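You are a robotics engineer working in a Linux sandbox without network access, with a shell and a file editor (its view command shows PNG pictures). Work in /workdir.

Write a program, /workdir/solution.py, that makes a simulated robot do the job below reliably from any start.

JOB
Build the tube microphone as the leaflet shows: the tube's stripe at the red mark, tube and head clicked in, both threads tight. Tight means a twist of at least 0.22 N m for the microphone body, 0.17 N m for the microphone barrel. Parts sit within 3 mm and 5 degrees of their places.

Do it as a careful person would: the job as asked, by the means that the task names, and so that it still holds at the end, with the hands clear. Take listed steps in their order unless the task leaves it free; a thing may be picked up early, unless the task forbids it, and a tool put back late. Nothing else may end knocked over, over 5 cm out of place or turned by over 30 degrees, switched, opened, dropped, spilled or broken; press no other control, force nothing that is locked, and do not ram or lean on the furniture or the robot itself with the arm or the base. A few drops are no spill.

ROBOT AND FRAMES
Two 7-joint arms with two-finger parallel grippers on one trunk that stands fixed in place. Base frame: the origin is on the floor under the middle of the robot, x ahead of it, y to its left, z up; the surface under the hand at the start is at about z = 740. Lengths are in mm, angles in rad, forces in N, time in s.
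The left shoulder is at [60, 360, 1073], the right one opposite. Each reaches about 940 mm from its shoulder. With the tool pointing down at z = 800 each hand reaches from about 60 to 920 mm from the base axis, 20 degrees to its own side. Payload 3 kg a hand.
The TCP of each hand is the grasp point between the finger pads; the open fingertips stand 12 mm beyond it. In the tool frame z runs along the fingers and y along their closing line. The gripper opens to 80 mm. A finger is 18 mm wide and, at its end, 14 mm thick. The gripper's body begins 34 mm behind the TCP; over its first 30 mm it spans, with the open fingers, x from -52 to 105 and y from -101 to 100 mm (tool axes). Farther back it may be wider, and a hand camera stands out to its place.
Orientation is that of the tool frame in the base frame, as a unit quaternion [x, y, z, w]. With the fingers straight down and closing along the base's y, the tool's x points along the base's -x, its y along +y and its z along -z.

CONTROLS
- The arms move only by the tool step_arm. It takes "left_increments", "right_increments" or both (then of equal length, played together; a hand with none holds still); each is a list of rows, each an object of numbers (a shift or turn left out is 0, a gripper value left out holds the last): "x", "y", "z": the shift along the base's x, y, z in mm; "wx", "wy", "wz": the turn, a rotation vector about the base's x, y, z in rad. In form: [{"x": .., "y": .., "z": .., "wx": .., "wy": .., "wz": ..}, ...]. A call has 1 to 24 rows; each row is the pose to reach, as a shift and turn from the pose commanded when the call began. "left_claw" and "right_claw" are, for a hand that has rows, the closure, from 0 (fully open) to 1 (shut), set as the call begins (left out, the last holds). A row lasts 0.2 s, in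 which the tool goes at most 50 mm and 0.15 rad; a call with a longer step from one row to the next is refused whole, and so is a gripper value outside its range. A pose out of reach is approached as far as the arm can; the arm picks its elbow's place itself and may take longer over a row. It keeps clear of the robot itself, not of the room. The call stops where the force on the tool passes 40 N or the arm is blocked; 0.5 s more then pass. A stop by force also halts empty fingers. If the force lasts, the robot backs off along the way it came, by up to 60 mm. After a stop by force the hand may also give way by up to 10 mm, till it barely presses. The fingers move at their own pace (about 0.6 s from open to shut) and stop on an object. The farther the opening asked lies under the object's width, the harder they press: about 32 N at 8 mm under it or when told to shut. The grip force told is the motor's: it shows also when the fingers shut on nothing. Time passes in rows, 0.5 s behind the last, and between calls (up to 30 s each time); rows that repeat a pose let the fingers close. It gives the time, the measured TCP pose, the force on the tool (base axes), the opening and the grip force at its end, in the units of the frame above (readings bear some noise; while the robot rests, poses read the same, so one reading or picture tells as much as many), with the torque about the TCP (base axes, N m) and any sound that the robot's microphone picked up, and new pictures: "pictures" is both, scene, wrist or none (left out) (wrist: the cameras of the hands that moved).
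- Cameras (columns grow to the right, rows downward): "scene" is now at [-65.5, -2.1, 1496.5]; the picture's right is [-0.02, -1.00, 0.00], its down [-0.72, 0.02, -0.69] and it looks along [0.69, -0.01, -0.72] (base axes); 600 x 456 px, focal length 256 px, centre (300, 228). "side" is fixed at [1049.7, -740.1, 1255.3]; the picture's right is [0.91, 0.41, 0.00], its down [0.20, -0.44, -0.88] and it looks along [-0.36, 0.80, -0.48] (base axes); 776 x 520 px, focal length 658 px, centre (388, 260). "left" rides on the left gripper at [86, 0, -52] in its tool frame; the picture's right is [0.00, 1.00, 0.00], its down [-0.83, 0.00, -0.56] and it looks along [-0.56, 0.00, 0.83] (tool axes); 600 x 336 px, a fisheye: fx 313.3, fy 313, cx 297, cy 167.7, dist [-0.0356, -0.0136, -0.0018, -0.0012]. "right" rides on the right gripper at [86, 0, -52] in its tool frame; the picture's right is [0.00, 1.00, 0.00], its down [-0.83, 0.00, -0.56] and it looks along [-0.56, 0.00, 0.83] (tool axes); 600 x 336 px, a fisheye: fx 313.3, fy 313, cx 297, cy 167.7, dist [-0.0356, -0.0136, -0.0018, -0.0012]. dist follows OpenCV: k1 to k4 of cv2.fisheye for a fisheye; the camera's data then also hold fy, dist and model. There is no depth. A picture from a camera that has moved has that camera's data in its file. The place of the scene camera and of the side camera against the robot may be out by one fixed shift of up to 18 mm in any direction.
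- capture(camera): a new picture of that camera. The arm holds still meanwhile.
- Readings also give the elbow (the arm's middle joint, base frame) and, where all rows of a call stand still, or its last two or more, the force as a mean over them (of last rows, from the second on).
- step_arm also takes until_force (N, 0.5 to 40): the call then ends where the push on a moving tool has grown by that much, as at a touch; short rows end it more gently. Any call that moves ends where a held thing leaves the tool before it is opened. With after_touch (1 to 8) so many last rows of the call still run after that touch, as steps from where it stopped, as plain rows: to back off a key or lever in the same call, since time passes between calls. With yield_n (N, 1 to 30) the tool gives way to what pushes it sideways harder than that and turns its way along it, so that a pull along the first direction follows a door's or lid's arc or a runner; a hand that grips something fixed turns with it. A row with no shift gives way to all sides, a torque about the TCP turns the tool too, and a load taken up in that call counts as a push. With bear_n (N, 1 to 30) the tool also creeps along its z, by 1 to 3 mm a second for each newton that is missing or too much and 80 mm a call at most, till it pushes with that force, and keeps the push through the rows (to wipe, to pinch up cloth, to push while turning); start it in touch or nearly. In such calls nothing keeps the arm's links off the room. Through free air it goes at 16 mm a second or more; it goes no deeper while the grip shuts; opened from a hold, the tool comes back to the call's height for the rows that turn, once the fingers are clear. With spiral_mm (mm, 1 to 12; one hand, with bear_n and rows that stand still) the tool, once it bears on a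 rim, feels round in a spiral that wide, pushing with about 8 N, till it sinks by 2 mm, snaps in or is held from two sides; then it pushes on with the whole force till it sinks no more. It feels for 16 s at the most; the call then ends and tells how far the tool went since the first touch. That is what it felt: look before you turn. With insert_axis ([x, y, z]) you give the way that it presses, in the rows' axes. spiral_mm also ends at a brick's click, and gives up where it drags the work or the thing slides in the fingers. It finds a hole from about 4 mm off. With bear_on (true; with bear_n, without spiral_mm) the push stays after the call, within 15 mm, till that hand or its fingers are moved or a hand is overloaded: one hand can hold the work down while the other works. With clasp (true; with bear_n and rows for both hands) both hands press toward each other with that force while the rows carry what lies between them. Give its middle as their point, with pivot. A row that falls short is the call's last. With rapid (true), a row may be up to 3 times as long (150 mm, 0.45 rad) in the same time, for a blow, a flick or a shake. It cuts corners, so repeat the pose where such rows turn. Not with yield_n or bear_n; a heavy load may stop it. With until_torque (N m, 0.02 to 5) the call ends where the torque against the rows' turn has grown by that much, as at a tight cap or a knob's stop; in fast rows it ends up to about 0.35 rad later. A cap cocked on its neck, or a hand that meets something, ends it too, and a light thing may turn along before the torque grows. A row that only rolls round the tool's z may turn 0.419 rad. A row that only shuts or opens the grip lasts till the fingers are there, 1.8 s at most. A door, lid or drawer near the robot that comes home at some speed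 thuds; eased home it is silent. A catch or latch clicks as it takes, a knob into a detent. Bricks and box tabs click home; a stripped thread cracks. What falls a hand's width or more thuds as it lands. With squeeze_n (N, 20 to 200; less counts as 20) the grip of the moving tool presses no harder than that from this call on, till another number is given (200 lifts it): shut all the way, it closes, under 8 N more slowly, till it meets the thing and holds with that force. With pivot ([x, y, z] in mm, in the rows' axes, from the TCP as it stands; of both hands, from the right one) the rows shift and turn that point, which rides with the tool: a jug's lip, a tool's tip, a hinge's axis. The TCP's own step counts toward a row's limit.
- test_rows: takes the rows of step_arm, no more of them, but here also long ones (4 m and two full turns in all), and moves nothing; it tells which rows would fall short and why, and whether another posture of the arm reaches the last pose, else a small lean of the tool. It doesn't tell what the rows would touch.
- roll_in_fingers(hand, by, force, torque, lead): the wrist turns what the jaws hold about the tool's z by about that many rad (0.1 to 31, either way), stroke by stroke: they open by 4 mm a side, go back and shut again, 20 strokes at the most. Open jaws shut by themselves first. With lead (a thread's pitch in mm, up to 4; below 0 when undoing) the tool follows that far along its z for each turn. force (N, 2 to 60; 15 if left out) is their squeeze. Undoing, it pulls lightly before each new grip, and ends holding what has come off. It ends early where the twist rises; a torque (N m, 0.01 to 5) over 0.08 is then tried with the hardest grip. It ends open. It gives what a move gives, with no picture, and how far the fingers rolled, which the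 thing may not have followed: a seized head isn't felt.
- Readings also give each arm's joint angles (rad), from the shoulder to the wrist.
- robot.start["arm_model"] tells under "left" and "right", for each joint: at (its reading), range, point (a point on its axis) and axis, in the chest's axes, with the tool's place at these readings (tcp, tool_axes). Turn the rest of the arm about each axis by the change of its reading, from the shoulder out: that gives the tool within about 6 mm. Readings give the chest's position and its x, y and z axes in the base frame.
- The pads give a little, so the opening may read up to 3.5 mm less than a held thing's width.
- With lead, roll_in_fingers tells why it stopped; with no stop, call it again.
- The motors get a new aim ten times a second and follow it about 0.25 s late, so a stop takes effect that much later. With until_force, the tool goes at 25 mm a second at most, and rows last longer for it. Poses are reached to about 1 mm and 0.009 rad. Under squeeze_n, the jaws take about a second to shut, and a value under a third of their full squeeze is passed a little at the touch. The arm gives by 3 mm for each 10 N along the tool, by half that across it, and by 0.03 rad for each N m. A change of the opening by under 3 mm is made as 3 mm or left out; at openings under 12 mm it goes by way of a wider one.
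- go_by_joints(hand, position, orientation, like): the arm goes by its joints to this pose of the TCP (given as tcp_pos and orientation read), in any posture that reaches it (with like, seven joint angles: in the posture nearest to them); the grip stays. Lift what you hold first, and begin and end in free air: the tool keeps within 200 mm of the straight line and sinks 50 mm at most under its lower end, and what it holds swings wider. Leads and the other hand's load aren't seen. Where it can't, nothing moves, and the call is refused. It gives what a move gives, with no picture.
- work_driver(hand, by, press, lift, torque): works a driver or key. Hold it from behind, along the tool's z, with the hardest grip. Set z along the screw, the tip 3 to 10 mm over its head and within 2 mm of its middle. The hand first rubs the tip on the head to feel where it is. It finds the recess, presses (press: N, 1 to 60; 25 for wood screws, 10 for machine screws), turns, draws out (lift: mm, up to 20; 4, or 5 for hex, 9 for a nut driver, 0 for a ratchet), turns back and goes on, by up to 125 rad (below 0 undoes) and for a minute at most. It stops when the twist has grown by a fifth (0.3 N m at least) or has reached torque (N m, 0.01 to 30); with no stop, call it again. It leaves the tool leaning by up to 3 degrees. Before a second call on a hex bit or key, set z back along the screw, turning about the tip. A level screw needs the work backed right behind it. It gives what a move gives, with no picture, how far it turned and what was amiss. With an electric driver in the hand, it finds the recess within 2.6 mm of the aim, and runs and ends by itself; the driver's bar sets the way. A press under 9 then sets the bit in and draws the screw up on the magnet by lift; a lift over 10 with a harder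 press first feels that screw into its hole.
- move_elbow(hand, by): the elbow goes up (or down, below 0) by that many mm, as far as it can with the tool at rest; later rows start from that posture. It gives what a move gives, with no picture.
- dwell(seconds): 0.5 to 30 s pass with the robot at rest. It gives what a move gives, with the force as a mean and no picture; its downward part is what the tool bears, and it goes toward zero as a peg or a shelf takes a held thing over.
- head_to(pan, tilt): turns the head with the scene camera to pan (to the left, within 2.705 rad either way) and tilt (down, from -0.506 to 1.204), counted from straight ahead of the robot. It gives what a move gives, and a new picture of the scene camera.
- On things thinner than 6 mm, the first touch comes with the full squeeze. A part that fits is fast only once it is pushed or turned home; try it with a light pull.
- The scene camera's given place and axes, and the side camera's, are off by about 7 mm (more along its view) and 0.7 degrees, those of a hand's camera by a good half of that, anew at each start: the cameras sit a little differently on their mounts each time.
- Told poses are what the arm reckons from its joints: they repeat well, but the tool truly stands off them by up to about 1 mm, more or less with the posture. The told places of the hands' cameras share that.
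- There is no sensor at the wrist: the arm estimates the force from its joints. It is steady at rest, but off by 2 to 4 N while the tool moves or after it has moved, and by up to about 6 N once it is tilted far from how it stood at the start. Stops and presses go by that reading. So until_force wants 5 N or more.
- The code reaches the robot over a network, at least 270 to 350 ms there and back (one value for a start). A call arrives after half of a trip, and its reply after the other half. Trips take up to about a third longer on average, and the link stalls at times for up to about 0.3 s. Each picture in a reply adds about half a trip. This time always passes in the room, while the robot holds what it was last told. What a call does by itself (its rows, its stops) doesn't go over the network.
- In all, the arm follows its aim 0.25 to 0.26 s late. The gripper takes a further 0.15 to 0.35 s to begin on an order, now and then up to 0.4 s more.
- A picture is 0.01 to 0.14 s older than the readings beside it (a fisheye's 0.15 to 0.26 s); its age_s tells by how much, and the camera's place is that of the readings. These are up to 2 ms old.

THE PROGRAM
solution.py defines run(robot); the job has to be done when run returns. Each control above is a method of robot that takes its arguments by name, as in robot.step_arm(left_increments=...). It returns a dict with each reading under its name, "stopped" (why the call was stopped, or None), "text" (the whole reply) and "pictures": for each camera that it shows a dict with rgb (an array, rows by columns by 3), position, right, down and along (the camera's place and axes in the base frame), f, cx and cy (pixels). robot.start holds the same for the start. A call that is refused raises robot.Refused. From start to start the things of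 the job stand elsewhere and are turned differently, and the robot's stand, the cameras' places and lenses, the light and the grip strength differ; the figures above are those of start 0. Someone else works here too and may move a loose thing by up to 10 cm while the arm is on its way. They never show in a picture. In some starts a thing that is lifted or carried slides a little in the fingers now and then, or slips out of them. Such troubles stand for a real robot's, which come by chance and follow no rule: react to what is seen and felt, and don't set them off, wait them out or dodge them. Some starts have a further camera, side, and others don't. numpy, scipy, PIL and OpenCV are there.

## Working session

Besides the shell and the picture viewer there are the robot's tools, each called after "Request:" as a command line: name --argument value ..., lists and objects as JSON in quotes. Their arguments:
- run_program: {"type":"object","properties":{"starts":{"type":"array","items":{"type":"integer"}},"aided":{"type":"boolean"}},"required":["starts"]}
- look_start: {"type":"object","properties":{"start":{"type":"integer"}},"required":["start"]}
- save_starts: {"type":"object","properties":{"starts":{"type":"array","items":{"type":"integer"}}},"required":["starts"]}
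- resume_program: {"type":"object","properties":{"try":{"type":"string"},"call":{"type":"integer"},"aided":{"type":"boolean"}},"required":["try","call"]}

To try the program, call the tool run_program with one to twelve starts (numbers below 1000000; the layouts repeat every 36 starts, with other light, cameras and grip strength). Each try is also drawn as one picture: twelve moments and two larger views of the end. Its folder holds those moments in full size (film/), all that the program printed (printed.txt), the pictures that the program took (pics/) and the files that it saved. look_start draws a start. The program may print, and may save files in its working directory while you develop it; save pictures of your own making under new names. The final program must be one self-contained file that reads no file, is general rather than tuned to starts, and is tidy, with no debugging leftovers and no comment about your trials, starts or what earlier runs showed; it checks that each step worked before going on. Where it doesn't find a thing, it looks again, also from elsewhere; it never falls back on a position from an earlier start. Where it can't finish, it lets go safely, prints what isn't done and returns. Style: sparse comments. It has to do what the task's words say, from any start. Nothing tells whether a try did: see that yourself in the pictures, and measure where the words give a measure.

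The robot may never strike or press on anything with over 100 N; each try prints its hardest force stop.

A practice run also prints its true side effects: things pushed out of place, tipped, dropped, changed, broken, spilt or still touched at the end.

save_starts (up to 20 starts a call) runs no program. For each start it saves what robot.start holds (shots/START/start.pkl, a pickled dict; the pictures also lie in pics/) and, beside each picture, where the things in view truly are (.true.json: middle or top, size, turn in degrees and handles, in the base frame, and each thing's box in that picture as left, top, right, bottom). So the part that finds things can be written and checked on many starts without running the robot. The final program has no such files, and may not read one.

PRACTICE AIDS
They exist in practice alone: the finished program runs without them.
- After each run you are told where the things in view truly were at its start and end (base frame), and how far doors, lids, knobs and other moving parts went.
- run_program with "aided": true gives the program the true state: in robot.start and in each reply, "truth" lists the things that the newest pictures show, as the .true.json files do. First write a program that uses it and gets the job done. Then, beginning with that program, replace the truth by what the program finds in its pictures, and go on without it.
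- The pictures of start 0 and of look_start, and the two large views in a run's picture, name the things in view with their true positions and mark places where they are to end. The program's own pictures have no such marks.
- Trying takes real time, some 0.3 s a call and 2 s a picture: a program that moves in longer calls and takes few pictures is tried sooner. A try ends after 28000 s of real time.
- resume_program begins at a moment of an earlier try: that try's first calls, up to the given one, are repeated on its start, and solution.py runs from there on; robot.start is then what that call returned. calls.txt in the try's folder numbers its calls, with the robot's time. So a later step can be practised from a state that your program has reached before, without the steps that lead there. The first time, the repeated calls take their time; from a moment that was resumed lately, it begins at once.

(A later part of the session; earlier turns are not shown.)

```bash
cd /workdir/dev; cat h_scout.py i_hands.py
```

```text
# ---------------------------------------------------------------- keeping track of the things

STATIONS = (((430, 340), (430, 40), (730, 40), (730, 340)), ((580, 480), (380, 190), (590, 190), (800, 190)))
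YAWS = np.linspace(0, 2 * np.pi, 24, endpoint=False)
LOOSE = ("ring", "barrel", "body", "tube", "head", "washer")
RACKED = shift(-62, 0, 2)
STANDING = (4, 4, 0.1, 0.003, 0.003, 0.02)


def grasp(height, yaw=0.0, lean=0.0):
    """A tool pose in a part's frame. It leans about the closing line; -pi/2 puts the camera by the lower end."""
    return spin(Z, yaw) @ shift(z=height) @ DOWN @ spin(Y, lean)


def backed(T, *distances):
    return [T @ shift(z=-distance) for distance in distances]


def aim(eye, target, right):
    """The tool pose that puts the hand's camera at the eye, looking at the target."""
    z = unit(np.subtract(target, eye))
    x = unit(right - z * (right @ z))
    return pose(eye, np.c_[x, np.cross(z, x), z]) @ inv(CAMERA)


def rolled_like(T, model):
    """The pose turned about its own z to lie nearest to the model."""
    twist = T[:3, :3].T @ model[:3, :3]
    return T @ spin(Z, np.arctan2(twist[1, 0] - twist[0, 1], twist[0, 0] + twist[1, 1]))


class Scout(Rig):
    def known(self, *but):
        return [(T, SHAPES[name]) for name, T in self.things.items() if name not in but]

    def room(self, points, *but):
        """Distance of the points from the nearest thing."""
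        return np.min([shape.distance(put(inv(T), points)) for T, shape in self.known(*but)], axis=0)

    def note(self, name, T, quality, doubt):
        if quality > doubt:
            self.things[name] = T
        return quality > doubt

    def empty_hands(self):
        return [hand for hand in HANDS if hand not in self.held]

    def overview(self, stations):
        """Pictures of the whole table from both hands, taken high above it."""
        views = []
        for hand in self.empty_hands():
            self.park(OTHER[hand])
            for x, y in stations:
                eye = np.array([x, y * self.arms[hand].side, 1160.0])
                near = x < 600
                self.go(hand, [[aim(eye, (x + 90 if near else x - 10, 0.94 * eye[1], TABLE), Y if near else -Y)]])
                views.append(self.look(hand))
            if self.casts[hand] is None:
                own = views[-len(stations):]
                self.casts[hand], self.mounts[hand] = mat_colour(own), find_mount(own)
                for view in own:
                    view.cast = self.casts[hand]
        return views

    def find(self, names):
        """Finds these things anew, from more places if need be. Gives the pictures."""
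        views, last = [], {name: self.things[name] for name in names if name in self.things and name != "shield"}
        for stations, doubt in zip(STATIONS, (0.3, 0.2)):
            views += self.overview(stations)
            self.things = {name: T for name, T in self.things.items() if name not in names}
            for name in last:
                self.note(name, *Search(name, views, self.known()).settle(last[name]), 0.4)
            for name in names:
                if name == "shield" and "rack" in self.things:
                    racked = [fit(SHAPES[name], T, views, STANDING) for T in self.things["rack"] @ ENDS @ RACKED]
                    self.note(name, *max(racked, key=second), doubt + 0.05)
                if name not in self.things:
                    self.note(name, *Search(name, views, self.known()).best(), doubt + 0.1 * (name == "shield"))
            if all(name in self.things for name in names):
                break
        return views

    def study_tube(self):
        """From afar its glass hardly shows, nor so which way it lies."""
        if "tube" in self.things:
            self.spot("tube", self.peer(put(self.things["tube"], 15 * Z), distance=110))

    def survey(self):
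        for hand in HANDS:
            self.jaws(hand, 80)
            self.glide(hand, moved(self.at[hand], max(1110 - self.at[hand][2, 3], 0) * Z))
        views = self.find(("leaflet", "rack", "shield", "foot", *LOOSE))
        for name in ("leaflet", "rack", "foot"):
            if name not in self.things:
                raise Trouble(f"the {name} isn't to be seen")
        upright = [(T, SHAPES[name]) for name, T in self.things.items()
                   if name in ("foot", "rack", "ring", "body", "washer") and T[2, 2] > 0.99]
        for hand in HANDS:
            self.mounts[hand] = find_mount([view for view in views if view.hand == hand], upright)
        self.fence_off(Search("foot", views, self.known()))
        self.study_tube()

    def fence_off(self, search):
        """Keeps the arms out of what lies beyond the sides of the mat."""
        for side in (-1, 1):
            ys = side * np.arange(380, 800, 10)
            ground = np.stack(np.meshgrid(np.arange(450, 900, 15), ys, [TABLE], indexing="ij"), -1)[:, :, 0]
            beyond = ys[np.median(search.presence("mat", ground), axis=0) < 0.2]
            if len(beyond):
                self.fences.append(Box((200, 1300), sorted((beyond[0] + 10 * side, 1500 * side)), (0, 1010)))

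    def peer(self, point, distance=90):
        """A close picture of a point, from the hand that gets there best."""
        slants = [(yaw, lean) for yaw in YAWS[::2] for lean in (0, -0.3, 0.3, -0.6)]
        paths = [backed(shift(*point) @ grasp(0, *slant), distance) for slant in slants]
        costs = np.abs(slants)[:, 1]
        hand = max(self.empty_hands(), key=lambda hand: (self.plan(hand, paths, 80, skip=(OTHER[hand],))[0] - costs).max())
        self.park(OTHER[hand])
        self.go(hand, paths, costs)
        return self.look(hand)

    def sight_work(self, view, others=(), pivot=STUD, doubt=0.35):
        """Moves the foot, and what is built on it, to where the picture shows them."""
        foot, others = self.things["foot"], [*others, *self.known(*self.built)]
        work = Group(*[Placed(inv(foot) @ self.things[name], solid) for name in self.built for solid in SHAPES[name].solids])
        frame = shift(*foot[:2, 3], TABLE) @ spin(Z, bearing(foot[:, 0])) @ pivot
        settle = lambda yaw, *freedom: fit(work, frame @ spin(Z, yaw) @ inv(pivot), [view], freedom, frame, others)
        T, share = settle(0, 3, 3, 0.3, 1e-4, 1e-4, 0.02)
        if share < 0.55:
            other = max((settle(yaw, 5, 5, 0.3, 1e-4, 1e-4, 0.12) for yaw in np.arange(-2, 3) / 4), key=second)
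            T, share = other if other[1] > max(share + 0.1, 0.55) else (T, share)
        if share < doubt:
            raise FootMoved("the foot isn't where it was")
        for name in self.built:
            self.things[name] = T @ inv(foot) @ self.things[name]

    def spot(self, name, view):
        """Looks for a part on the table near its last place. Tells whether it is there."""
        last = self.things[name]
        view.cast = light_at(view, last[:3, 3])
        search = Search(name, [view], self.known(name))
        T, quality = search.settle(last)
        for radius, doubt in ((40, 0.45), (130, 0.3)):
            if quality < doubt:
                other = search.best(last[:2, 3] - radius, last[:2, 3] + radius)
                T, quality = other if other[1] > quality + 0.1 else (T, quality)
        return self.note(name, T, quality, 0.25)


# ---------------------------------------------------------------- taking and passing parts

# Height of the grasp point on a part, and the width there: from its top end, and from its side.
END_GRIP = {"washer": (13, 43), "body": (20, 52), "tube": (38, 27), "ring": (13, 39), "barrel": (76, 52),
            "head": (1, 50), "shield": (212, 10)}
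SIDE_GRIP = {"tube": (8, 33), "barrel": (26, 52), "head": (-32, 23), "shield": (104, 12.6)}
SPARE_GRIPS = {"tube": ((8, 33), (28, 27), (40, 27)), "barrel": ((20, 52), (50, 52), (72, 52)),
               "body": ((8, 52), (20, 52), (42, 40))}
THREADS = ("body", "barrel")
PLAY = 16
ROLLS = np.array([spin(Z, yaw) for yaw in YAWS])
Grasp = namedtuple("Grasp", "pose width cost")
Choice = namedtuple("Choice", "hand grasp opening posture")


def end_grasps(name, leans=(0,)):
    height, width = END_GRIP[name]
    return [Grasp(grasp(height + min(8 * abs(lean), 3) * (height < 15), yaw, lean), width, 1.5 * abs(lean))
            for yaw in (YAWS[6::12] if name == "shield" else YAWS) for lean in {*leans, *np.negative(leans)}]


def side_grasps(name, leans=(0, -0.15, 0.15, 0.3, 0.5)):
    height, width = SIDE_GRIP[name]
    yaws, backs = (YAWS[::12], (6, 9)) if name == "shield" else (YAWS, (0, 5))
    return [Grasp(grasp(height, yaw, -np.pi / 2 - lean) @ shift(z=-back), width, abs(lean) + back / 10)
            for yaw in yaws for lean in leans for back in backs]


def any_grasps(name, T):
    """Grasps that will do to bring a part to a better place, or to turn it over."""
    leans, tilt = np.arange(-9, 10) / 8, between(T[:3, 2], Z)
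    over = lambda height, yaws, rolls, width: [
        Grasp(inv(T) @ shift(*put(T, height * Z)) @ grasp(0, yaw, lean) @ spin(X, roll), width, abs(lean))
        for yaw in yaws for lean in leans[1::2] for roll in rolls]
    if name == "head":
        return over(0, YAWS, (-0.25, 0, 0.25), 50)
    if name not in SPARE_GRIPS:
        return end_grasps(name, leans[1::2])
    grasps = [Grasp(grasp(height, yaw, flip * tilt + lean) @ shift(z=-3), width, abs(lean))
              for height, width in SPARE_GRIPS[name] for yaw in YAWS for lean in leans
              for flip in ((1,) if abs(T[2, 2]) > 0.9 else (-1, 1))]
    if name == "tube":
        grasps += over(22, bearing(T[:, 2]) + np.array([-0.5, 0.5]) * np.pi, (0,), 71)
    return grasps


def from_above(tool, steep):
    return tool[2, 2] < -steep and abs(tool[2, 1]) < 0.55


def laid_down(name, G, width):
    """The most usual way in which a part held at G can be put on the table, and its rank. None if there is none."""
    balls = hand_balls(min(width + PLAY, 80))
    for rank, rest in enumerate(RESTS[name]):
        rests = rest @ (ROLLS if name in ROUND else ROLLS[::12])
        tools = rests @ G
        free = (tools[:, 2, :3] @ balls[:, :3].T + tools[:, 2, 3:] - balls[:, 3]).min(1) > 0
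        if free.any():
            return rests[free][tools[free, 2, 2].argmin()], rank
    return None, None


def held_in(view, name, grip):
    return fit(SHAPES[name], view.holder @ grip, [view], (2, 2, 2, 1e-4, 0.05, 1e-4), view.holder)


def swing_in(views, name, grip, doubt=0.0):
    """The angle by which a part has plainly swung between the fingers, or 0."""
    share = lambda swing: np.mean([held_in(view, name, spin(Y, swing) @ grip)[1] for view in views])
    kept = share(0)
    if kept > 0.6:
        return 0
    return max([(0, max(kept + 0.12, doubt)), *((swing, share(swing)) for swing in np.arange(-5, 6) / 5)], key=second)[0]


class Hands(Scout):
    makeshift = False  # whether the held part has to be set down and taken anew

    def choose(self, name, grasps, hands=HANDS, play=PLAY, steep=0.6):
        """The hand that can best take a part, with its best grasp, or None."""
        T, options = self.things[name], []
        for width in {g.width for g in grasps}:
            closed, opening = hand_balls(width + 4), min(width + play, 80)
            fit_for = [g for g in grasps if g.width == width and from_above(T @ g.pose, steep)
                       and (SHAPES[name].distance(put(g.pose, closed[:, :3])) > closed[:, 3]).all()]
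            for hand in hands if fit_for else ():
                paths = [[*backed(T @ g.pose, 80, 40, 15, 0), moved(T @ g.pose, 25 * Z)] for g in fit_for]
                scores, postures = self.plan(hand, paths, opening, skip=(OTHER[hand], name))
                options += [(score - g.cost - 2 * abs((T @ g.pose)[2, 1]), Choice(hand, g, opening, q))
                            for score, g, q in zip(scores, fit_for, postures) if score > -np.inf]
        return max(options, key=lambda option: option[0])[1] if options else None

    def best_grasp(self, name, users):
        """A grasp that gets the part by its top end into one of these hands, at once or by passing it."""
        givers = [OTHER[hand] for hand in users]
        if self.things[name][2, 2] < 0.9:
            return name in SIDE_GRIP and self.choose(name, side_grasps(name), givers)
        return (self.choose(name, end_grasps(name), users)
                or name not in THREADS and self.choose(name, end_grasps(name, (0.15, 0.3, 0.45)), users)
                or name == "shield" and self.choose(name, side_grasps(name, (-0.3, -0.4, -0.5)), givers, steep=0))

    def spare_grasp(self, name, below=np.inf):
        """A grasp from which the part can be set down elsewhere, on a rest ranked below this."""
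        T, grasps, steep = self.things[name], [], 0.35 + 0.25 * self.caution
        if name == "shield" and T[2, 2] > 0.9:
            return self.choose(name, end_grasps(name, (0, 0.3)))
        for g in any_grasps(name, T) if name in ROUND else side_grasps(name):
            rest, rank = laid_down(name, g.pose, g.width) if from_above(T @ g.pose, steep) else (None, None)
            if rest is not None and rank < below:
                grasps.append(g._replace(cost=g.cost + 1 + (rest @ g.pose)[2, 2] + 4 * rank))
        return self.choose(name, grasps, steep=steep) or self.choose(name, grasps, play=8, steep=steep)

    def sight(self, hand, name):
        """Looks at a thing close up. Tells whether it is there."""
        view, T = self.look(hand), self.things[name]
        if name == "foot":
            self.sight_work(view)
            return True
        if T[2, 2] > 0.9 and (name == "shield" or T[2, 3] > TABLE + 10):
            return self.note(name, *fit(SHAPES[name], T, [view], STANDING, others=self.known(name, "rack")), 0.3)
        return self.spot(name, view)

    def close_in(self, hand, name, G, width, T):
        """Feels its way to the grasp G on a part at T, and shuts the fingers. Draws back if that fails."""
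        opening = self.opening(hand)
        self.glide(hand, T @ G @ shift(z=-25))
        self.step(hand, T @ G, 25, until_force=12)
        if gap(self.at[hand], T @ G) < 4:
            self.jaws(hand, max(width - (5.5 if name == "ring" else 12), 0))
        if not width - min(8, width / 2) < self.opening(hand) < width + 5.5 or self.slack(hand):
            self.jaws(hand, opening)
            self.glide(hand, T @ G @ shift(z=-80))
            raise Trouble(f"the fingers didn't get hold of the {name}")
        self.held[hand], self.widths[hand] = (name, inv(G)), self.opening(hand)

    def pick(self, name, choice):
        """Grips a part, unless a close look shows that the grasp won't do."""
        hand, G, planned = choice.hand, choice.grasp.pose, self.things[name]
        self.park(OTHER[hand])
        self.jaws(hand, choice.opening)
        self.travel(hand, choice.posture)
        for distance in (80, 40):
            if not self.sight(hand, name):
                raise Trouble(f"the {name} isn't where it was")
            T = rolled_like(self.things[name], planned) if name in ROUND else self.things[name]
            path = backed(T @ G, distance, 40, 15, 0)
            if (gap(T, planned) > 15 or between(T[:3, 2], planned[:3, 2]) > 0.3
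                    or self.plan(hand, [path], choice.opening, from_here=True, skip=(name,))[0][0] == -np.inf):
                return False
            self.glide(hand, path[0])
            self.glide(hand, path[1])
            planned = T
        self.close_in(hand, name, G, choice.grasp.width, T)
        del self.things[name]
        return True

    def check_load(self, hand):
        """A picture of the held part, which also tells how far that has slid in the fingers."""
        view, (name, grip) = self.look(hand), self.held[hand]
        T, share = fit(SHAPES[name], view.tool @ grip, [view], (3, 0.2, 3, 1e-4, 1e-4, 1e-4), view.tool)
        if share > 0.35 and name != "ring":  # the ring is squeezed out of its shape
            self.held[hand] = name, inv(view.tool) @ T
        return view

    def open_up(self, hand):
        name, grip = self.held.pop(hand)
        self.things[name] = self.at[hand] @ grip
        self.jaws(hand, min(self.widths[hand] + PLAY, 80))

    def let_go(self, hand, back=60):
        if hand in self.held:
            self.open_up(hand)
        self.glide(hand, self.at[hand] @ shift(z=-back))

    def free_spots(self):
        """Places on the mat, the roomiest and nearest to the middle first."""
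        spots = lattice(range(440, 821, 30), range(-330, 331, 30), (TABLE + 20,), 0)[:, :3]
        room = np.minimum(self.room(spots), self.room(spots + 80 * Z))
        merit = np.minimum(room, 130) - 0.15 * np.linalg.norm(spots[:, :2] - (600, 0), axis=1)
        return [shift(*spots[k, :2], TABLE) for k in np.argsort(-merit) if room[k] > 55]

    def put_down(self, hand, users=None):
        """Sets the held part down, where it can be taken well for these hands."""
        self.check_load(hand)
        name, grip = self.held[hand]
        rest, rank = laid_down(name, inv(grip) @ shift(z=-2), self.widths[hand])
        for spot in self.free_spots()[:40] if rest is not None else ():
            places = spot @ ROLLS @ rest
            paths = [[moved(T, 65 * Z), *backed(T, 0, 60)] for T in places @ inv(grip)]
            scores, postures = self.plan(hand, paths, self.widths[hand] + PLAY, (name, grip), floor=TABLE - 2, skip=(OTHER[hand],))
            for k in np.argsort(-scores)[:min(4, (scores > -np.inf).sum())]:
                self.things[name] = places[k]
                handy = not users or self.best_grasp(name, users) or rank and self.spare_grasp(name, rank)
                del self.things[name]
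                if handy:
                    self.park(OTHER[hand])
                    self.travel(hand, postures[k])
                    for force in (6, 18):  # a part that hangs askew touches early, and is pressed flat
                        if gap(self.at[hand], paths[k][1]) > 6:
                            self.step(hand, moved(paths[k][1], -3 * Z), 18, until_force=force)
                    self.let_go(hand)
                    self.things[name] = places[k]
                    return
        raise Trouble(f"there is no room to set the {name} down")

    def meet(self, holder, own, theirs, opening):
        """Slants the held part between the hands, and brings the other one before the grasp `theirs`."""
        other = OTHER[holder]
        name, grip = self.held[holder]
        grip = rolled_like(grip, inv(own))
        self.held[holder] = name, grip
        side = self.arms[holder if own[2, 2] < -0.7 else other].side
        sites = np.array([shift(x, y, z) @ spin(Z, yaw + side * np.pi / 2) @ spin(Y, np.pi / 4) @ shift(z=-END_GRIP[name][0])
                          for x in range(450, 751, 60) for y in range(-200, 201, 100) for z in (860, 900, 950, 1000)
                          for yaw in (-0.5, 0, 0.5)])
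        sweep = circle(110, END_GRIP[name][0] + 55, 20)[0]
        sites = sites[[self.room(put(T, sweep)).min() > 40 for T in sites]]
        holding, first = self.plan(holder, [backed(T @ inv(grip), 0, 50, 100) for T in sites], 60, (name, grip), skip=(other,))
        coming, _ = self.plan(other, [backed(T @ theirs, 80, 40, 0) for T in sites], opening, skip=(holder,))
        merit = holding + coming - sites[:, 2, 3] / 150
        for k in np.argsort(-merit)[:min(12, (merit > -np.inf).sum())]:
            if self.plan(other, [backed(sites[k] @ theirs, 80, 40, 0)], opening, partner=first[k], skip=(name,))[0][0] > -np.inf:
                self.park(other)
                self.travel(holder, first[k])
                self.jaws(other, opening)
                self.check_load(holder)
                self.go(other, [backed(self.at[holder] @ self.held[holder][1] @ theirs, 80, 40, 0)], skip=(name,))
                return
        raise Trouble(f"there is no room for both hands at the {name}")

    def watch(self, holder):
        """The other hand's picture of the held part."""
        view = self.look(OTHER[holder])
        view.holder = self.at[holder]
        view.blockers.append((view.holder, hand_solid(self.opening(holder))))
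        return view

    def face(self, holder):
        """Brings the other hand before the free end of the held part. Gives its grasp and width there."""
        name, grip = self.held[holder]
        end = grasp(END_GRIP[name][0], np.pi if name in ROUND else np.pi / 2), END_GRIP[name][1]
        side = side_grasps(name)[0][:2]
        own, theirs = (end, side) if grip[2, 2] < -0.7 else (side, end)
        self.meet(holder, own[0], theirs[0], theirs[1] + PLAY)
        return theirs

    def hand_over(self, giver):
        """Passes a part that is held from its side to the other hand's grip on its top end, or the other way."""
        taker, name = OTHER[giver], self.held[giver][0]
        G, width = self.face(giver)
        for _ in range(2):
            view, grip = self.watch(giver), self.held[giver][1]
            swing = swing_in([view], name, grip, 0.6)
            if swing:
                self.held[giver] = name, spin(Y, swing) @ grip
                raise Trouble(f"the {name} has swung in the fingers")
            T, _ = held_in(view, name, grip)
            self.glide(taker, T @ G @ shift(z=-50))
        self.close_in(taker, name, G, width, T)
        del self.held[giver]
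        self.jaws(giver, 80)
        self.glide(giver, self.at[giver] @ shift(z=-80))

    def pushes(self, name, way):
        """Paths on which the shut fingers come down just behind a part, and push it this way."""
        T, balls = self.things[name], hand_balls(0)
        for x, y, yaw, lean, roll in self.random.uniform(-1, 1, (200, 5)) * (8, 8, np.pi, 0.4, 0.3):
            tool = shift(*put(T, BULK[name][:, :3]).mean(0)[:2] + (x, y), TABLE + 18) @ grasp(0, yaw, lean) @ spin(X, roll)
            while (SHAPES[name].distance(put(inv(T) @ tool, balls[:, :3])) - balls[:, 3]).min() < 5:
                tool = moved(tool, -4 * way)
            yield [*backed(tool, 80, 0), moved(tool, 30 * way), *backed(moved(tool, 60 * way), 0, 80)]

    def push_clear(self, name):
        """Pushes a part that no grasp fits to where one does, or else towards more room."""
        T, paths, gains = self.things[name], [], []
        for way in ROLLS[:, :3, 0] if name in ROUND else ():
            rooms = [self.room(put(T, BULK[name][:, :3]) + length * way, name).min() for length in range(0, 61, 10)]
            if min(rooms) > min(rooms[0] - 1, 8):
                self.things[name] = moved(T, 45 * way)
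                handy = bool(self.spare_grasp(name))
                self.things[name] = T
                if handy or min(rooms[-1], 60) > rooms[0] + 5:
                    paths += self.pushes(name, way)
                    gains += [3 * handy + min(rooms[-1], 90) / 30 - 3 * path[0][2, 2] for path in paths[len(gains):]]
        rates = {hand: (self.plan(hand, paths, 0, skip=(OTHER[hand], name))[0] + gains).max() for hand in HANDS if paths}
        hand, rate = max(rates.items(), key=second, default=(None, -np.inf))
        if rate == -np.inf:
            raise Trouble(f"no hand can take the {name}")
        self.park(OTHER[hand])
        self.jaws(hand, 0)
        _, begin, _, end, _ = paths[self.go(hand, paths, -np.array(gains), skip=(name,))]
        self.glide(hand, begin @ shift(z=-30))
        if not self.step(hand, begin, 25, until_force=8):
            self.step(hand, end, 20, until_force=10)
        self.things[name] = moved(self.things[name], 0.7 * (self.at[hand] - begin)[:3, 3] * (1, 1, 0))
        self.let_go(hand, 80)
        self.jaws(hand, 80)
        self.spot(name, self.look(hand))

    def take(self, name, users):
        """Gets a part by its top end into one of these hands, and tells which."""
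        for _ in range(14):
            hand = next(iter(self.held), None)
            if hand and self.makeshift:
                self.empty(users)
            elif hand and self.held[hand][1][2, 2] > -0.7:
                self.hand_over(hand)
            elif hand:
                return hand
            elif name not in self.things:
                raise Trouble(f"the {name} isn't to be seen")
            else:
                best = self.best_grasp(name, users)
                choice, self.makeshift = best or self.spare_grasp(name), not best
                if not choice and self.caution > 0:
                    self.caution -= 0.5
                elif not choice:
                    self.push_clear(name)
                elif self.pick(name, choice):
                    self.glide(choice.hand, moved(self.at[choice.hand], 25 * Z), 60)
        raise Trouble(f"no hand can take the {name}")

    def empty(self, users=None):
        """Sets down what is held."""
        for hand, (name, grip) in list(self.held.items()):
            if laid_down(name, inv(grip) @ shift(z=-2), self.widths[hand])[0] is None and name in SIDE_GRIP:
                self.hand_over(hand)
            self.put_down(next(iter(self.held)), users)
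```

```bash
cd /workdir/dev; cat j_site.py k_build.py
```

```text
# ---------------------------------------------------------------- choosing where to build

# What each part sits on, where, and how far above that it enters.
SEATS = {"washer": ("foot", STUD, 25), "body": ("foot", STUD @ shift(z=14), 11), "tube": ("body", shift(z=48), 14),
         "ring": ("tube", shift(z=16), 42), "barrel": ("body", shift(z=26), 80), "head": ("barrel", shift(z=140.4), 10),
         "shield": ("foot", SLOT @ shift(z=-18), 18)}
SOLE = lattice(np.linspace(-85, 85, 9), np.linspace(-55, 55, 6), (8,), 0)[:, :3]
MAT = Box((330, 900), (-380, 380), (0, 2 * TABLE))


def soles(poses):
    return SOLE @ poses[:, :3, :3].mT + poses[:, None, :3, 3]


def foot_grasps(handle, height, width, closing):
    return [Grasp(handle @ grasp(height + 5 * abs(lean), closing + flip, lean), width, 1.5 * abs(lean))
            for flip in (0, np.pi) for lean in (0, -0.25, 0.25, -0.5, 0.5)]


def swivel(x, angle):
    return shift(x) @ spin(Z, angle) @ shift(-x)


# The heavy foot slips unless it is dragged along the fingers' closing line: lengthwise, or sideways, which swivels it.
Drag = namedtuple("Drag", "grasps stride cost")
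DRAGS = [*(Drag(foot_grasps(SLOT, -4, 26, 0), swivel(-72, angle), 0.2) for angle in (-0.15, 0.15)),
         *(Drag(foot_grasps(SLOT, -4, 18, np.pi / 2), shift(length), 0.2) for length in (-18, 18)),
         *(Drag(foot_grasps(STUD, 14, 10, 0), swivel(122, angle), 0.35) for angle in (-0.12, 0.12)),
         Drag(foot_grasps(STUD, 14, 10, np.pi / 2), shift(-18), 0.3)]
Leg = namedtuple("Leg", "drag way")
LIFT = 3  # keeps the foot's edge from digging in


class Planner(Hands):
    def seat(self, name):
        base, offset, _ = SEATS[name]
        return self.things[base] @ offset

    def users(self, name, least=0.5, judge=np.min):
        """The hands that reach the seat of this part well enough, judged over all the ways they may be turned."""
        def rate(hand, base, yaws, heights):
            paths = [[self.things["foot"] @ base @ grasp(height, yaw) for height in heights] for yaw in yaws]
            return self.plan(hand, paths, 80, skip=(OTHER[hand], "foot", name, *LOOSE))[0]

        if name == "shield":
            return [hand for hand in HANDS if rate(hand, SLOT, YAWS[6::12], (260, 195)).max() > least + 0.5]
        return [hand for hand in HANDS if judge(rate(hand, STUD, YAWS[::2], (245, 120, 15))) > least]

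    def beyond(self, hand, points):
        return np.clip(np.hypot(*(points - self.arms[hand].shoulder).T[:2]) - 740, 0, 60)

    def detours(self, foot):
        """How many parts would have to be moved before they can be used, with the foot at this pose."""
        kept, self.things = self.things, {**self.things, "foot": foot}
        users = self.users("body", 1)
        setters = users and self.users("shield", 1)
        if setters:
            shield = self.best_grasp("shield", setters)
            count = int(shield.grasp.width == SIDE_GRIP["shield"][1]) if shield else 3
            for name in SEATS:
                if name in LOOSE and name in kept and not self.best_grasp(name, users):
                    count += 4 if gap(kept[name], foot) < 250 and not self.spare_grasp(name) else 1
                self.things[name] = self.seat(name)
        else:  # of no use, but nearer is a step on the way
            count = 20 + min(self.beyond(hand, (foot @ STUD)[:3, 3]) for hand in HANDS) / 20
        self.things = kept
        return count

    def foot_way(self, start, drag, strides=12):
        """The poses that a drag takes the foot through, as far as it stays on the mat and clear of everything."""
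        way = start @ np.array([np.linalg.matrix_power(drag.stride, k) for k in range(strides + 1)])
        room = np.minimum(self.room(soles(way), "foot"), -MAT.distance(soles(way))).min(1)
        return way[np.logical_and.accumulate(room > min(room[0] - 1, 4 + 10 * self.caution))]

    def foot_legs(self, start):
        ways = [Leg(drag, self.foot_way(start, drag)) for drag in DRAGS]
        return [Leg(drag, way[:end + 1]) for drag, way in ways for end in range(1, len(way))]

    def foot_grasp(self, drag, way):
        options, opening = [], drag.grasps[0].width + PLAY
        paths = [[*backed(way[0] @ g.pose, 80, 0), *way[2::2] @ g.pose, *backed(way[-1] @ g.pose, 0, 60)] for g in drag.grasps]
        for hand in HANDS:
            scores, postures = self.plan(hand, paths, opening, skip=(OTHER[hand], "foot"))
            options += [(Choice(hand, g, opening, q), score - g.cost)
                        for score, g, q in zip(scores, drag.grasps, postures) if score > -np.inf]
        return max(options, key=second)[0] if options else None

    def foot_courses(self):
        """Courses of one or two legs that end at different sites, the likeliest first, each with its cost."""
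        firsts = [leg for leg in self.foot_legs(self.things["foot"]) if self.foot_grasp(*leg)]
        courses = [[leg] for leg in firsts] + [[leg, then] for leg in firsts for then in self.foot_legs(leg.way[-1])]
        if not courses:
            return
        costs = np.array([sum(drag.cost + 0.01 * len(way) for drag, way in course) for course in courses])
        sites = np.array([course[-1].way[-1] for course in courses])
        studs, slots = (sites @ STUD)[:, :3, 3], (sites @ SLOT)[:, :3, 3]
        merit = (np.minimum(self.room(soles(sites), "foot").min(1), 40) + 0.6 * np.minimum(self.room(studs, "foot"), 150)
                 - sum(self.beyond(hand, studs) for hand in HANDS)
                 - self.beyond("left" if self.things["rack"][1, 3] > 0 else "right", slots))
        for thrift in (20, 60, 150) * 12:
            k = np.argmax(merit - thrift * costs)
            apart = np.linalg.norm(sites[:, :3, 3] - sites[k, :3, 3], axis=1) + 40 * (1 - sites[:, :3, 0] @ sites[k, :3, 0])
            if merit[k] > -np.inf and self.foot_grasp(*courses[k][-1]):
                merit[apart < 25] = -np.inf
                yield courses[k], costs[k]
            else:
                merit[apart < 10] = -np.inf

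    def foot_course(self):
        """The legs that bring the foot to a better site, if there is one."""
        self.caution = 1.0
        needed = sum(name in self.things and not self.best_grasp(name, HANDS) for name in LOOSE)
        least, best = self.detours(self.things["foot"]), []
        for caution, enough in ((1.0, needed), (0.5, needed + 3)):
            self.caution = caution
            for course, cost in self.foot_courses() if least > enough else ():
                cost += self.detours(course[-1].way[-1]) if cost + needed < least else np.inf
                if cost < least:
                    least, best = cost, course
        return best

    def drag_foot(self, drag, strides):
        self.caution = 0.3  # less than the course was planned with
        choice = self.foot_grasp(drag, self.foot_way(self.things["foot"], drag, strides))
        if not choice or not self.pick("foot", choice):
            return False
        hand, G = choice.hand, choice.grasp.pose
        self.things["foot"] = self.at[hand] @ inv(G)
        try:
            for T in self.foot_way(self.things["foot"], drag, strides):
                stopped = self.step(hand, moved(T @ G, LIFT * Z), 40)
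                self.things["foot"] = moved(self.at[hand], -LIFT * Z) @ inv(G)
                if stopped:
                    raise Trouble(stopped)
        finally:
            self.held.pop(hand, None)
            self.jaws(hand, choice.opening)
            self.let_go(hand)
        self.sight_work(self.look(hand), pivot=shift(*G[:3, 3]), doubt=0.5)
        return True

    def place_foot(self):
        """Brings the foot to where the hands can build on it."""
        for _ in range(5):
            course = self.foot_course()
            if not course:
                return
            self.empty()
            all(self.drag_foot(drag, len(way) - 1) for drag, way in course)


# ---------------------------------------------------------------- building

# How far above its seat a part may stand once it has entered, before it is pushed or screwed home.
ENTERED = {"washer": 4, "body": 8.5, "tube": 5.5, "ring": 9, "barrel": 9, "head": 8, "shield": 4}
CLICKS = ("tube", "head")
# Where the fingertips can press on a part: its top, and their opening.
TOPS = {"washer": (14, 20), "tube": (58, 0), "ring": (12, 31), "head": (24.6, 0), "shield": (220, 0)}
RING_DROP = 30  # pinched, the ring is oval and would jam on the glass; let go this high, it slides down by itself
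TWIST = {"body": 0.35, "barrel": 0.27}
DEGREES = np.radians(np.arange(360))
AROUND = np.c_[np.cos(DEGREES), np.sin(DEGREES), 0 * DEGREES]


def peak(profile):
    """Angle and height of the highest narrow peak in a profile round a circle."""
    best = sum(np.roll(profile, k) for k in range(-3, 4)).argmax()
    near = np.arange(-12, 13)
    values = np.roll(profile, -best)[near]
    weights = np.maximum(values - values.max() / 2, 1e-9)
    return np.radians(best + weights @ near / weights.sum()), values.max()


def wall(view, T, radius, low, high):
    """Pixels round a cylinder's wall, by degree and height, and how squarely each degree faces the camera."""
    points = put(T, radius * AROUND[:, None] + np.linspace(low, high, 11)[:, None] * Z)
    return view.project(points), (unit(view.eye - points[:, 5]) * (AROUND @ T[:3, :3].T)).sum(1)


def ring_at(view, T):
    view.cast = light_at(view, T[:3, 3])
    pixels, facing = wall(view, T, 19.5, 2, 10)
    return sample(likeness(view, "red"), pixels[facing > facing.max() - 0.3]).mean() > 0.38


def base_profile(view, T):
    """Paleness round the tube's base, where it faces the camera."""
    pixels, facing = wall(view, T, 16.4, 3, 13)
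    pale = np.percentile(sample(view.logs, pixels)[..., 1:].mean(-1), 25, axis=1)
    return np.ma.array(pale - np.median(pale[facing > 0.4]), mask=facing <= 0.4)


def stripe_in(profiles):
    """A glint stays put while the tube turns, so the stripe is what all pictures agree on."""
    profiles = np.ma.array(profiles)
    return peak((profiles.min(0) + np.ma.median(profiles, 0)).filled(0) / 2)


class Builder(Planner):
    def set_on(self, hand):
        """Lines the held part up over its seat, and lowers it till it has entered."""
        name, grip = self.held[hand]
        entry = SEATS[name][2]
        yaws = {"tube": (0,), "shield": (0, np.pi)}.get(name, YAWS)
        goal = lambda yaw, lift: moved(self.seat(name) @ spin(Z, yaw) @ inv(self.held[hand][1]), lift * Z)
        self.park(OTHER[hand])
        paths = [[goal(yaw, lift) for lift in (entry + 30, entry, 0)] for yaw in yaws]
        scores, postures = self.plan(hand, paths, self.widths[hand] + PLAY, skip=(name,))
        if scores.max() == -np.inf:
            raise Trouble(f"the {hand} arm can't set the {name} on")
        best = np.argmax(scores - (name in THREADS) * 0.1 * abs(postures[:, 6] - self.arms[hand].middle))
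        yaw = yaws[best]
        self.travel(hand, postures[best])
        for lift in (entry + 12, entry + 5, entry + 5):
            view = self.check_load(hand)
            self.sight_work(view, [(view.tool @ self.held[hand][1], SHAPES[name])])
            self.glide(hand, goal(yaw, lift), 40)
        self.step(hand, goal(yaw, RING_DROP if name == "ring" else -2), 15, until_force=7)
        highest = RING_DROP + 4 if name == "ring" else ENTERED[name]
        if self.height(hand) > highest and name != "ring":
            self.step(hand, self.at[hand], rest=2, bear_n=10, spiral_mm=3, insert_axis=[0, 0, -1])
        if self.height(hand) > highest or name == "barrel" and not self.snapped:
            self.glide(hand, goal(yaw, entry + 20), 30)
            raise Trouble(f"the {name} doesn't go on")

    def height(self, hand):
        """How far the held part is above its seat."""
        name, grip = self.held[hand]
        return (self.told(hand) @ grip)[2, 3] - self.seat(name)[2, 3]

    def click_in(self, hand, name):
        for force, speed in ((24, 4), (31, 4), (37, 4), (40, 15)):
            if not self.snapped:
                self.step(hand, moved(self.at[hand], -(ENTERED[name] + 0.3 * force) * Z), speed, until_force=force)
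        if not self.snapped:
            self.glide(hand, moved(self.at[hand], 35 * Z), 30)
            raise Trouble(f"the {name} doesn't click in")

    def tamp(self, name):
        """Presses a part that has entered home with the fingertips. Tells which hand did it."""
        top, opening = TOPS[name]
        goal = lambda yaw, lift: self.seat(name) @ grasp(top + 12 + lift, yaw)
        paths = [[goal(yaw, lift) for lift in (ENTERED[name] + 50, 3)] for yaw in YAWS]
        hand = max(self.empty_hands(), key=lambda hand: self.plan(hand, paths, opening, skip=(OTHER[hand], name))[0].max())
        self.park(OTHER[hand])
        self.jaws(hand, opening)
        yaw = YAWS[self.go(hand, paths, skip=(name,))]
        self.sight_work(self.look(hand))
        self.glide(hand, goal(yaw, ENTERED[name] + 8))
        self.step(hand, goal(yaw, -5), 15, until_force=10)
        if name in CLICKS:
            self.click_in(hand, name)
        self.glide(hand, goal(yaw, 50))
        self.jaws(hand, 80)
        return hand

    def twist(self, hand):
        """Turns the tool on a little, and gives the torque about it."""
        self.step(hand, self.at[hand] @ spin(Z, 0.028), rest=1)
        return self.reading[f"{hand}_moment"][2]

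    def tighten(self, hand, squeeze):
        """Tells whether a twist well over the one asked for was reached. Single readings are too noisy for that."""
        arm = self.arms[hand]
        back = min(arm.side * (self.joints(hand)[6] - arm.middle) + 1.2, 0)
        self.glide(hand, rolled_like(shift(*self.at[hand][:3, 3]) @ DOWN, self.at[hand]) @ spin(Z, back))
        idle, twists = np.mean([self.twist(hand) for _ in range(5)]), [0] * 6
        self.jaws(hand, 0, squeeze)
        tight = False
        while not tight and len(twists) < 30:
            twists.append(self.twist(hand) - idle)
            tight = min(twists[-2:]) > 0.5 or np.mean(twists[-3:]) > 0.43 or np.mean(twists[-6:]) > 0.36
        self.jaws(hand, self.widths[hand] + PLAY)
        return tight

    def screw_on(self, hand):
        name, grip = self.held.pop(hand)
        self.things[name] = rolled_like(self.seat(name), self.at[hand] @ grip)
        for turns, squeeze in ((2.5, 25), (2.5, 25), (1, 32), (1, 200), (1, 25)):  # a harder grip shakes the reading
            stopped = self.call("roll_in_fingers", hand=hand, by=2 * np.pi * turns, force=15, torque=TWIST[name], lead=1.5)["stopped"]
            self.at[hand] = self.told(hand)
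            if (stopped or turns == 1) and self.tighten(hand, squeeze):
                return
        self.let_go(hand)
        raise Trouble(f"the {name} doesn't get tight")

    def roll_range(self, hand):
        """The least and the greatest angle that the wrist has room to roll to."""
        arm, q = self.arms[hand], self.joints(hand)
        Q = line(np.r_[q[:6], arm.low[6] + 0.15], np.r_[q[:6], arm.high[6] - 0.15], 0.1)
        blocked = Q[self.clearance(hand, Q, self.opening(hand), self.held[hand]) < 0, 6]
        return max(blocked[blocked < q[6]] + 0.1, default=Q[0, 6]), min(blocked[blocked > q[6]] - 0.1, default=Q[-1, 6])

    def inspect(self, hand):
        """Turns the held part before the other hand's camera, to learn its tilt and where the tube's stripe is."""
        if gap(*self.at.values()) > 200:
            self.face(hand)
        else:
            self.check_load(hand)
        (name, grip), now = self.held[hand], self.joints(hand)[6]
        near, far = sorted(self.roll_range(hand), key=lambda end: abs(end - now))
        views = []
        for roll in np.linspace(near, far, 9) if name == "tube" else [np.clip(far, now - np.pi / 2, now + np.pi / 2)]:
            self.swing(hand, np.r_[self.joints(hand)[:6], roll])
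            views.append(self.watch(hand))
        swing = swing_in(views[::2], name, grip)
        poses = [held_in(view, name, spin(Y, swing) @ grip)[0] for view in views]
        tilts = [rotvec((inv(view.holder) @ T @ inv(grip))[:3, :3])[1] for view, T in zip(views, poses)]
        grip = spin(Y, np.average(tilts, weights=[(view.holder[:3, 1] @ view.tool[:3, 2]) ** 2 for view in views])) @ grip
        self.held[hand] = name, grip
        if swing:
            self.makeshift = True
            raise Trouble(f"the {name} has swung in the fingers")
        if name == "tube":
            angle, strength = stripe_in([base_profile(view, T) for view, T in zip(views, poses)])
            if strength < 0.25:
                raise Trouble("the tube's stripe isn't to be seen")
            self.held[hand] = name, grip @ spin(Z, angle)

    def find_mark(self, view):
        """Sets the built body's x through its red mark."""
        T, others = self.things["body"], self.known("body")
        T, _ = fit(SHAPES["body"], T, [view], (2, 2, 1, 1e-4, 1e-4, 1e-4), others=others)
        points = put(T, AROUND[:, None] * np.linspace(13, 18, 6)[:, None] + MARK_TOP * Z)
        redness = (sample(view.logs, view.project(points)) @ (1, -1, 0)).mean(1)
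        angle, strength = peak(redness - np.median(redness))
        if strength < 0.2:
            raise Trouble("the body's red mark isn't to be seen")
        self.things["body"], _ = fit(SHAPES["body"], T @ spin(Z, angle), [view], (1, 1, 0.5, 1e-4, 1e-4, 0.03),
                                     others=others)

    def stands_at(self, name, view):
        """How far above its seat the picture shows a part that isn't held; infinite if it hasn't entered."""
        self.sight_work(view)
        seat = rolled_like(self.seat(name), self.things.get(name, UPRIGHT)) if name in ROUND else self.seat(name)
        T, share = max((fit(SHAPES[name], moved(seat, lift * Z), [view], (1, 1, 1.5, 0.01, 0.01, 1e-4), others=self.known(name))
                        for lift in range(0, int(ENTERED[name]) + 1, 4)), key=second)
        height = T[2, 3] - seat[2, 3]
        there = height > -4 and (name != "ring" or ring_at(view, T))
        return height if there and self.note(name, T, share, 0.52 if name in THREADS else 0.38) else np.inf

    def fit_new(self, name):
        """Brings a part from the table to its seat. Tells which hand did it."""
        users = self.users(name) or self.users(name, 0, np.max)
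        if not users:
            raise FootMoved("the foot is out of reach")
        hand = self.take(name, users)
        if name in SIDE_GRIP and name in ROUND:
            self.inspect(hand)
        self.set_on(hand)
        if name in THREADS:
            self.screw_on(hand)
        elif name in CLICKS:
            self.click_in(hand, name)
        elif name != "ring":
            self.step(hand, moved(self.at[hand], -8 * Z), 8, until_force=10)
        self.let_go(hand)
        return hand

    def fit_again(self, name):
        """Drives home a part that has entered its seat. Tells which hand did it."""
        if name not in THREADS:
            return self.tamp(name)
        choice = self.best_grasp(name, HANDS)
        if not choice or not self.pick(name, choice):
            raise Trouble(f"no hand can take hold of the {name} again")
        self.screw_on(choice.hand)
        self.let_go(choice.hand)
        return choice.hand

    def add(self, name):
        """Takes one step of the leaflet, from wherever the part is by now."""
        if name == "barrel" and not self.snapped:  # the tube was heard to come out
            self.empty()
            self.tamp("tube")
        entered = name in self.things and gap(self.things[name], self.seat(name)) < ENTERED[name]
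        view = self.look(self.fit_again(name) if entered else self.fit_new(name))
        if self.stands_at(name, view) > (ENTERED[name] if entered else 4.5):  # driven home twice, touch outweighs sight
            raise Trouble(f"the {name} doesn't sit in its place")
        if name == "body":
            self.find_mark(view)
        if name == "barrel":
            self.snapped = False  # from here on the sounds are the head's
        if name == "shield" and not self.snapped:
            self.tamp("head")
        self.built.append(name)

    def find_work(self, *others):
        last = self.things["foot"]
        on_foot = {part: inv(last) @ self.things[part] for part in self.built}
        self.find(["foot", *others])
        foot = self.things.setdefault("foot", last)
        self.things.update({part: foot @ T for part, T in on_foot.items()})

    def on_seat(self, name):
        view = self.peer(put(self.seat(name), END_GRIP[name][0] * Z), 70)
        return self.stands_at(name, view) < np.inf

    def pluck_ring(self):
        """Feels for a ring that is cocked on the tube's top, and lifts it off. Tells whether it was there."""
        hand, (height, width) = self.users("ring", 0, np.max)[0], END_GRIP["ring"]
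        places = lambda: moved(self.seat("ring"), (RING_DROP - 4) * Z) @ ROLLS
        self.things.pop("ring", None)
        self.park(OTHER[hand])
        self.jaws(hand, 60)
        best = self.go(hand, [backed(T @ grasp(height), 70, 0) for T in places()])
        self.sight_work(self.look(hand))
        try:
            self.close_in(hand, "ring", grasp(height), width, places()[best])
        except Trouble:
            return False
        self.makeshift = True
        self.glide(hand, moved(self.at[hand], 45 * Z), 20)
        return True

    def regroup(self, name, doubt_foot):
        """Finds out where things are after a step that failed."""
        last = [*self.at.values(), *([self.things[name]] if name in self.things else [])]
        by_seat = name in SEATS and min(np.hypot(*(T - self.seat(name))[:2, 3]) for T in last) < 40
        for hand in self.empty_hands():
            path = backed(self.at[hand], 0, 50)
            if self.at[hand][2, 3] < TABLE + 150 and self.plan(hand, [path[1:]], self.opening(hand), from_here=True)[0][0] > -np.inf:
                self.glide(hand, path[1])
            if self.held:
                self.park(hand)
        if name == "foot":
            return self.find_work(*LOOSE)
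        if doubt_foot:
            self.find_work()
            if name == "washer":
                self.place_foot()
        if self.held or by_seat and (self.on_seat(name) or name == "ring" and self.pluck_ring()):
            return
        self.find(["rack", "shield"] if name == "shield" else [part for part in LOOSE if part not in self.built])
        if "tube" not in self.built:
            self.study_tube()
        if name not in self.things and not by_seat and not self.on_seat(name) and name == "ring":
            self.pluck_ring()

    def persist(self, name, action, attempts):
        """Repeats a step till it has worked. Tells whether it has."""
        trouble = None
        for attempt in range(attempts):
            self.caution, self.whim = 1.0, 0.3 if trouble else 0.0
            self.makeshift |= attempt % 3 == 2
            try:
                if trouble:
                    self.regroup(name, isinstance(trouble, FootMoved) or attempt == 3)
                action()
                return True
            except SETBACKS as caught:
                trouble = caught
                print(f"Trouble with the {name}: {trouble}.")
        return False

    def build(self):
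        self.survey()
        self.persist("foot", self.place_foot, 4)
        for name in SEATS:
            if not self.persist(name, lambda: self.add(name), 8):
                raise Trouble(f"the {name} couldn't be put in place")

    def withdraw(self):
        self.empty()
        for hand in HANDS:
            self.park(hand)


def run(robot):
    job = Builder(robot)
    for action in (job.build, job.withdraw):
        try:
            action()
        except SETBACKS as trouble:
            print(f"Stopped: {trouble}.")
    missing = [name for name in SEATS if name not in job.built]
    print(f"Not fitted: {', '.join(missing)}." if missing else "The microphone is built.")
```

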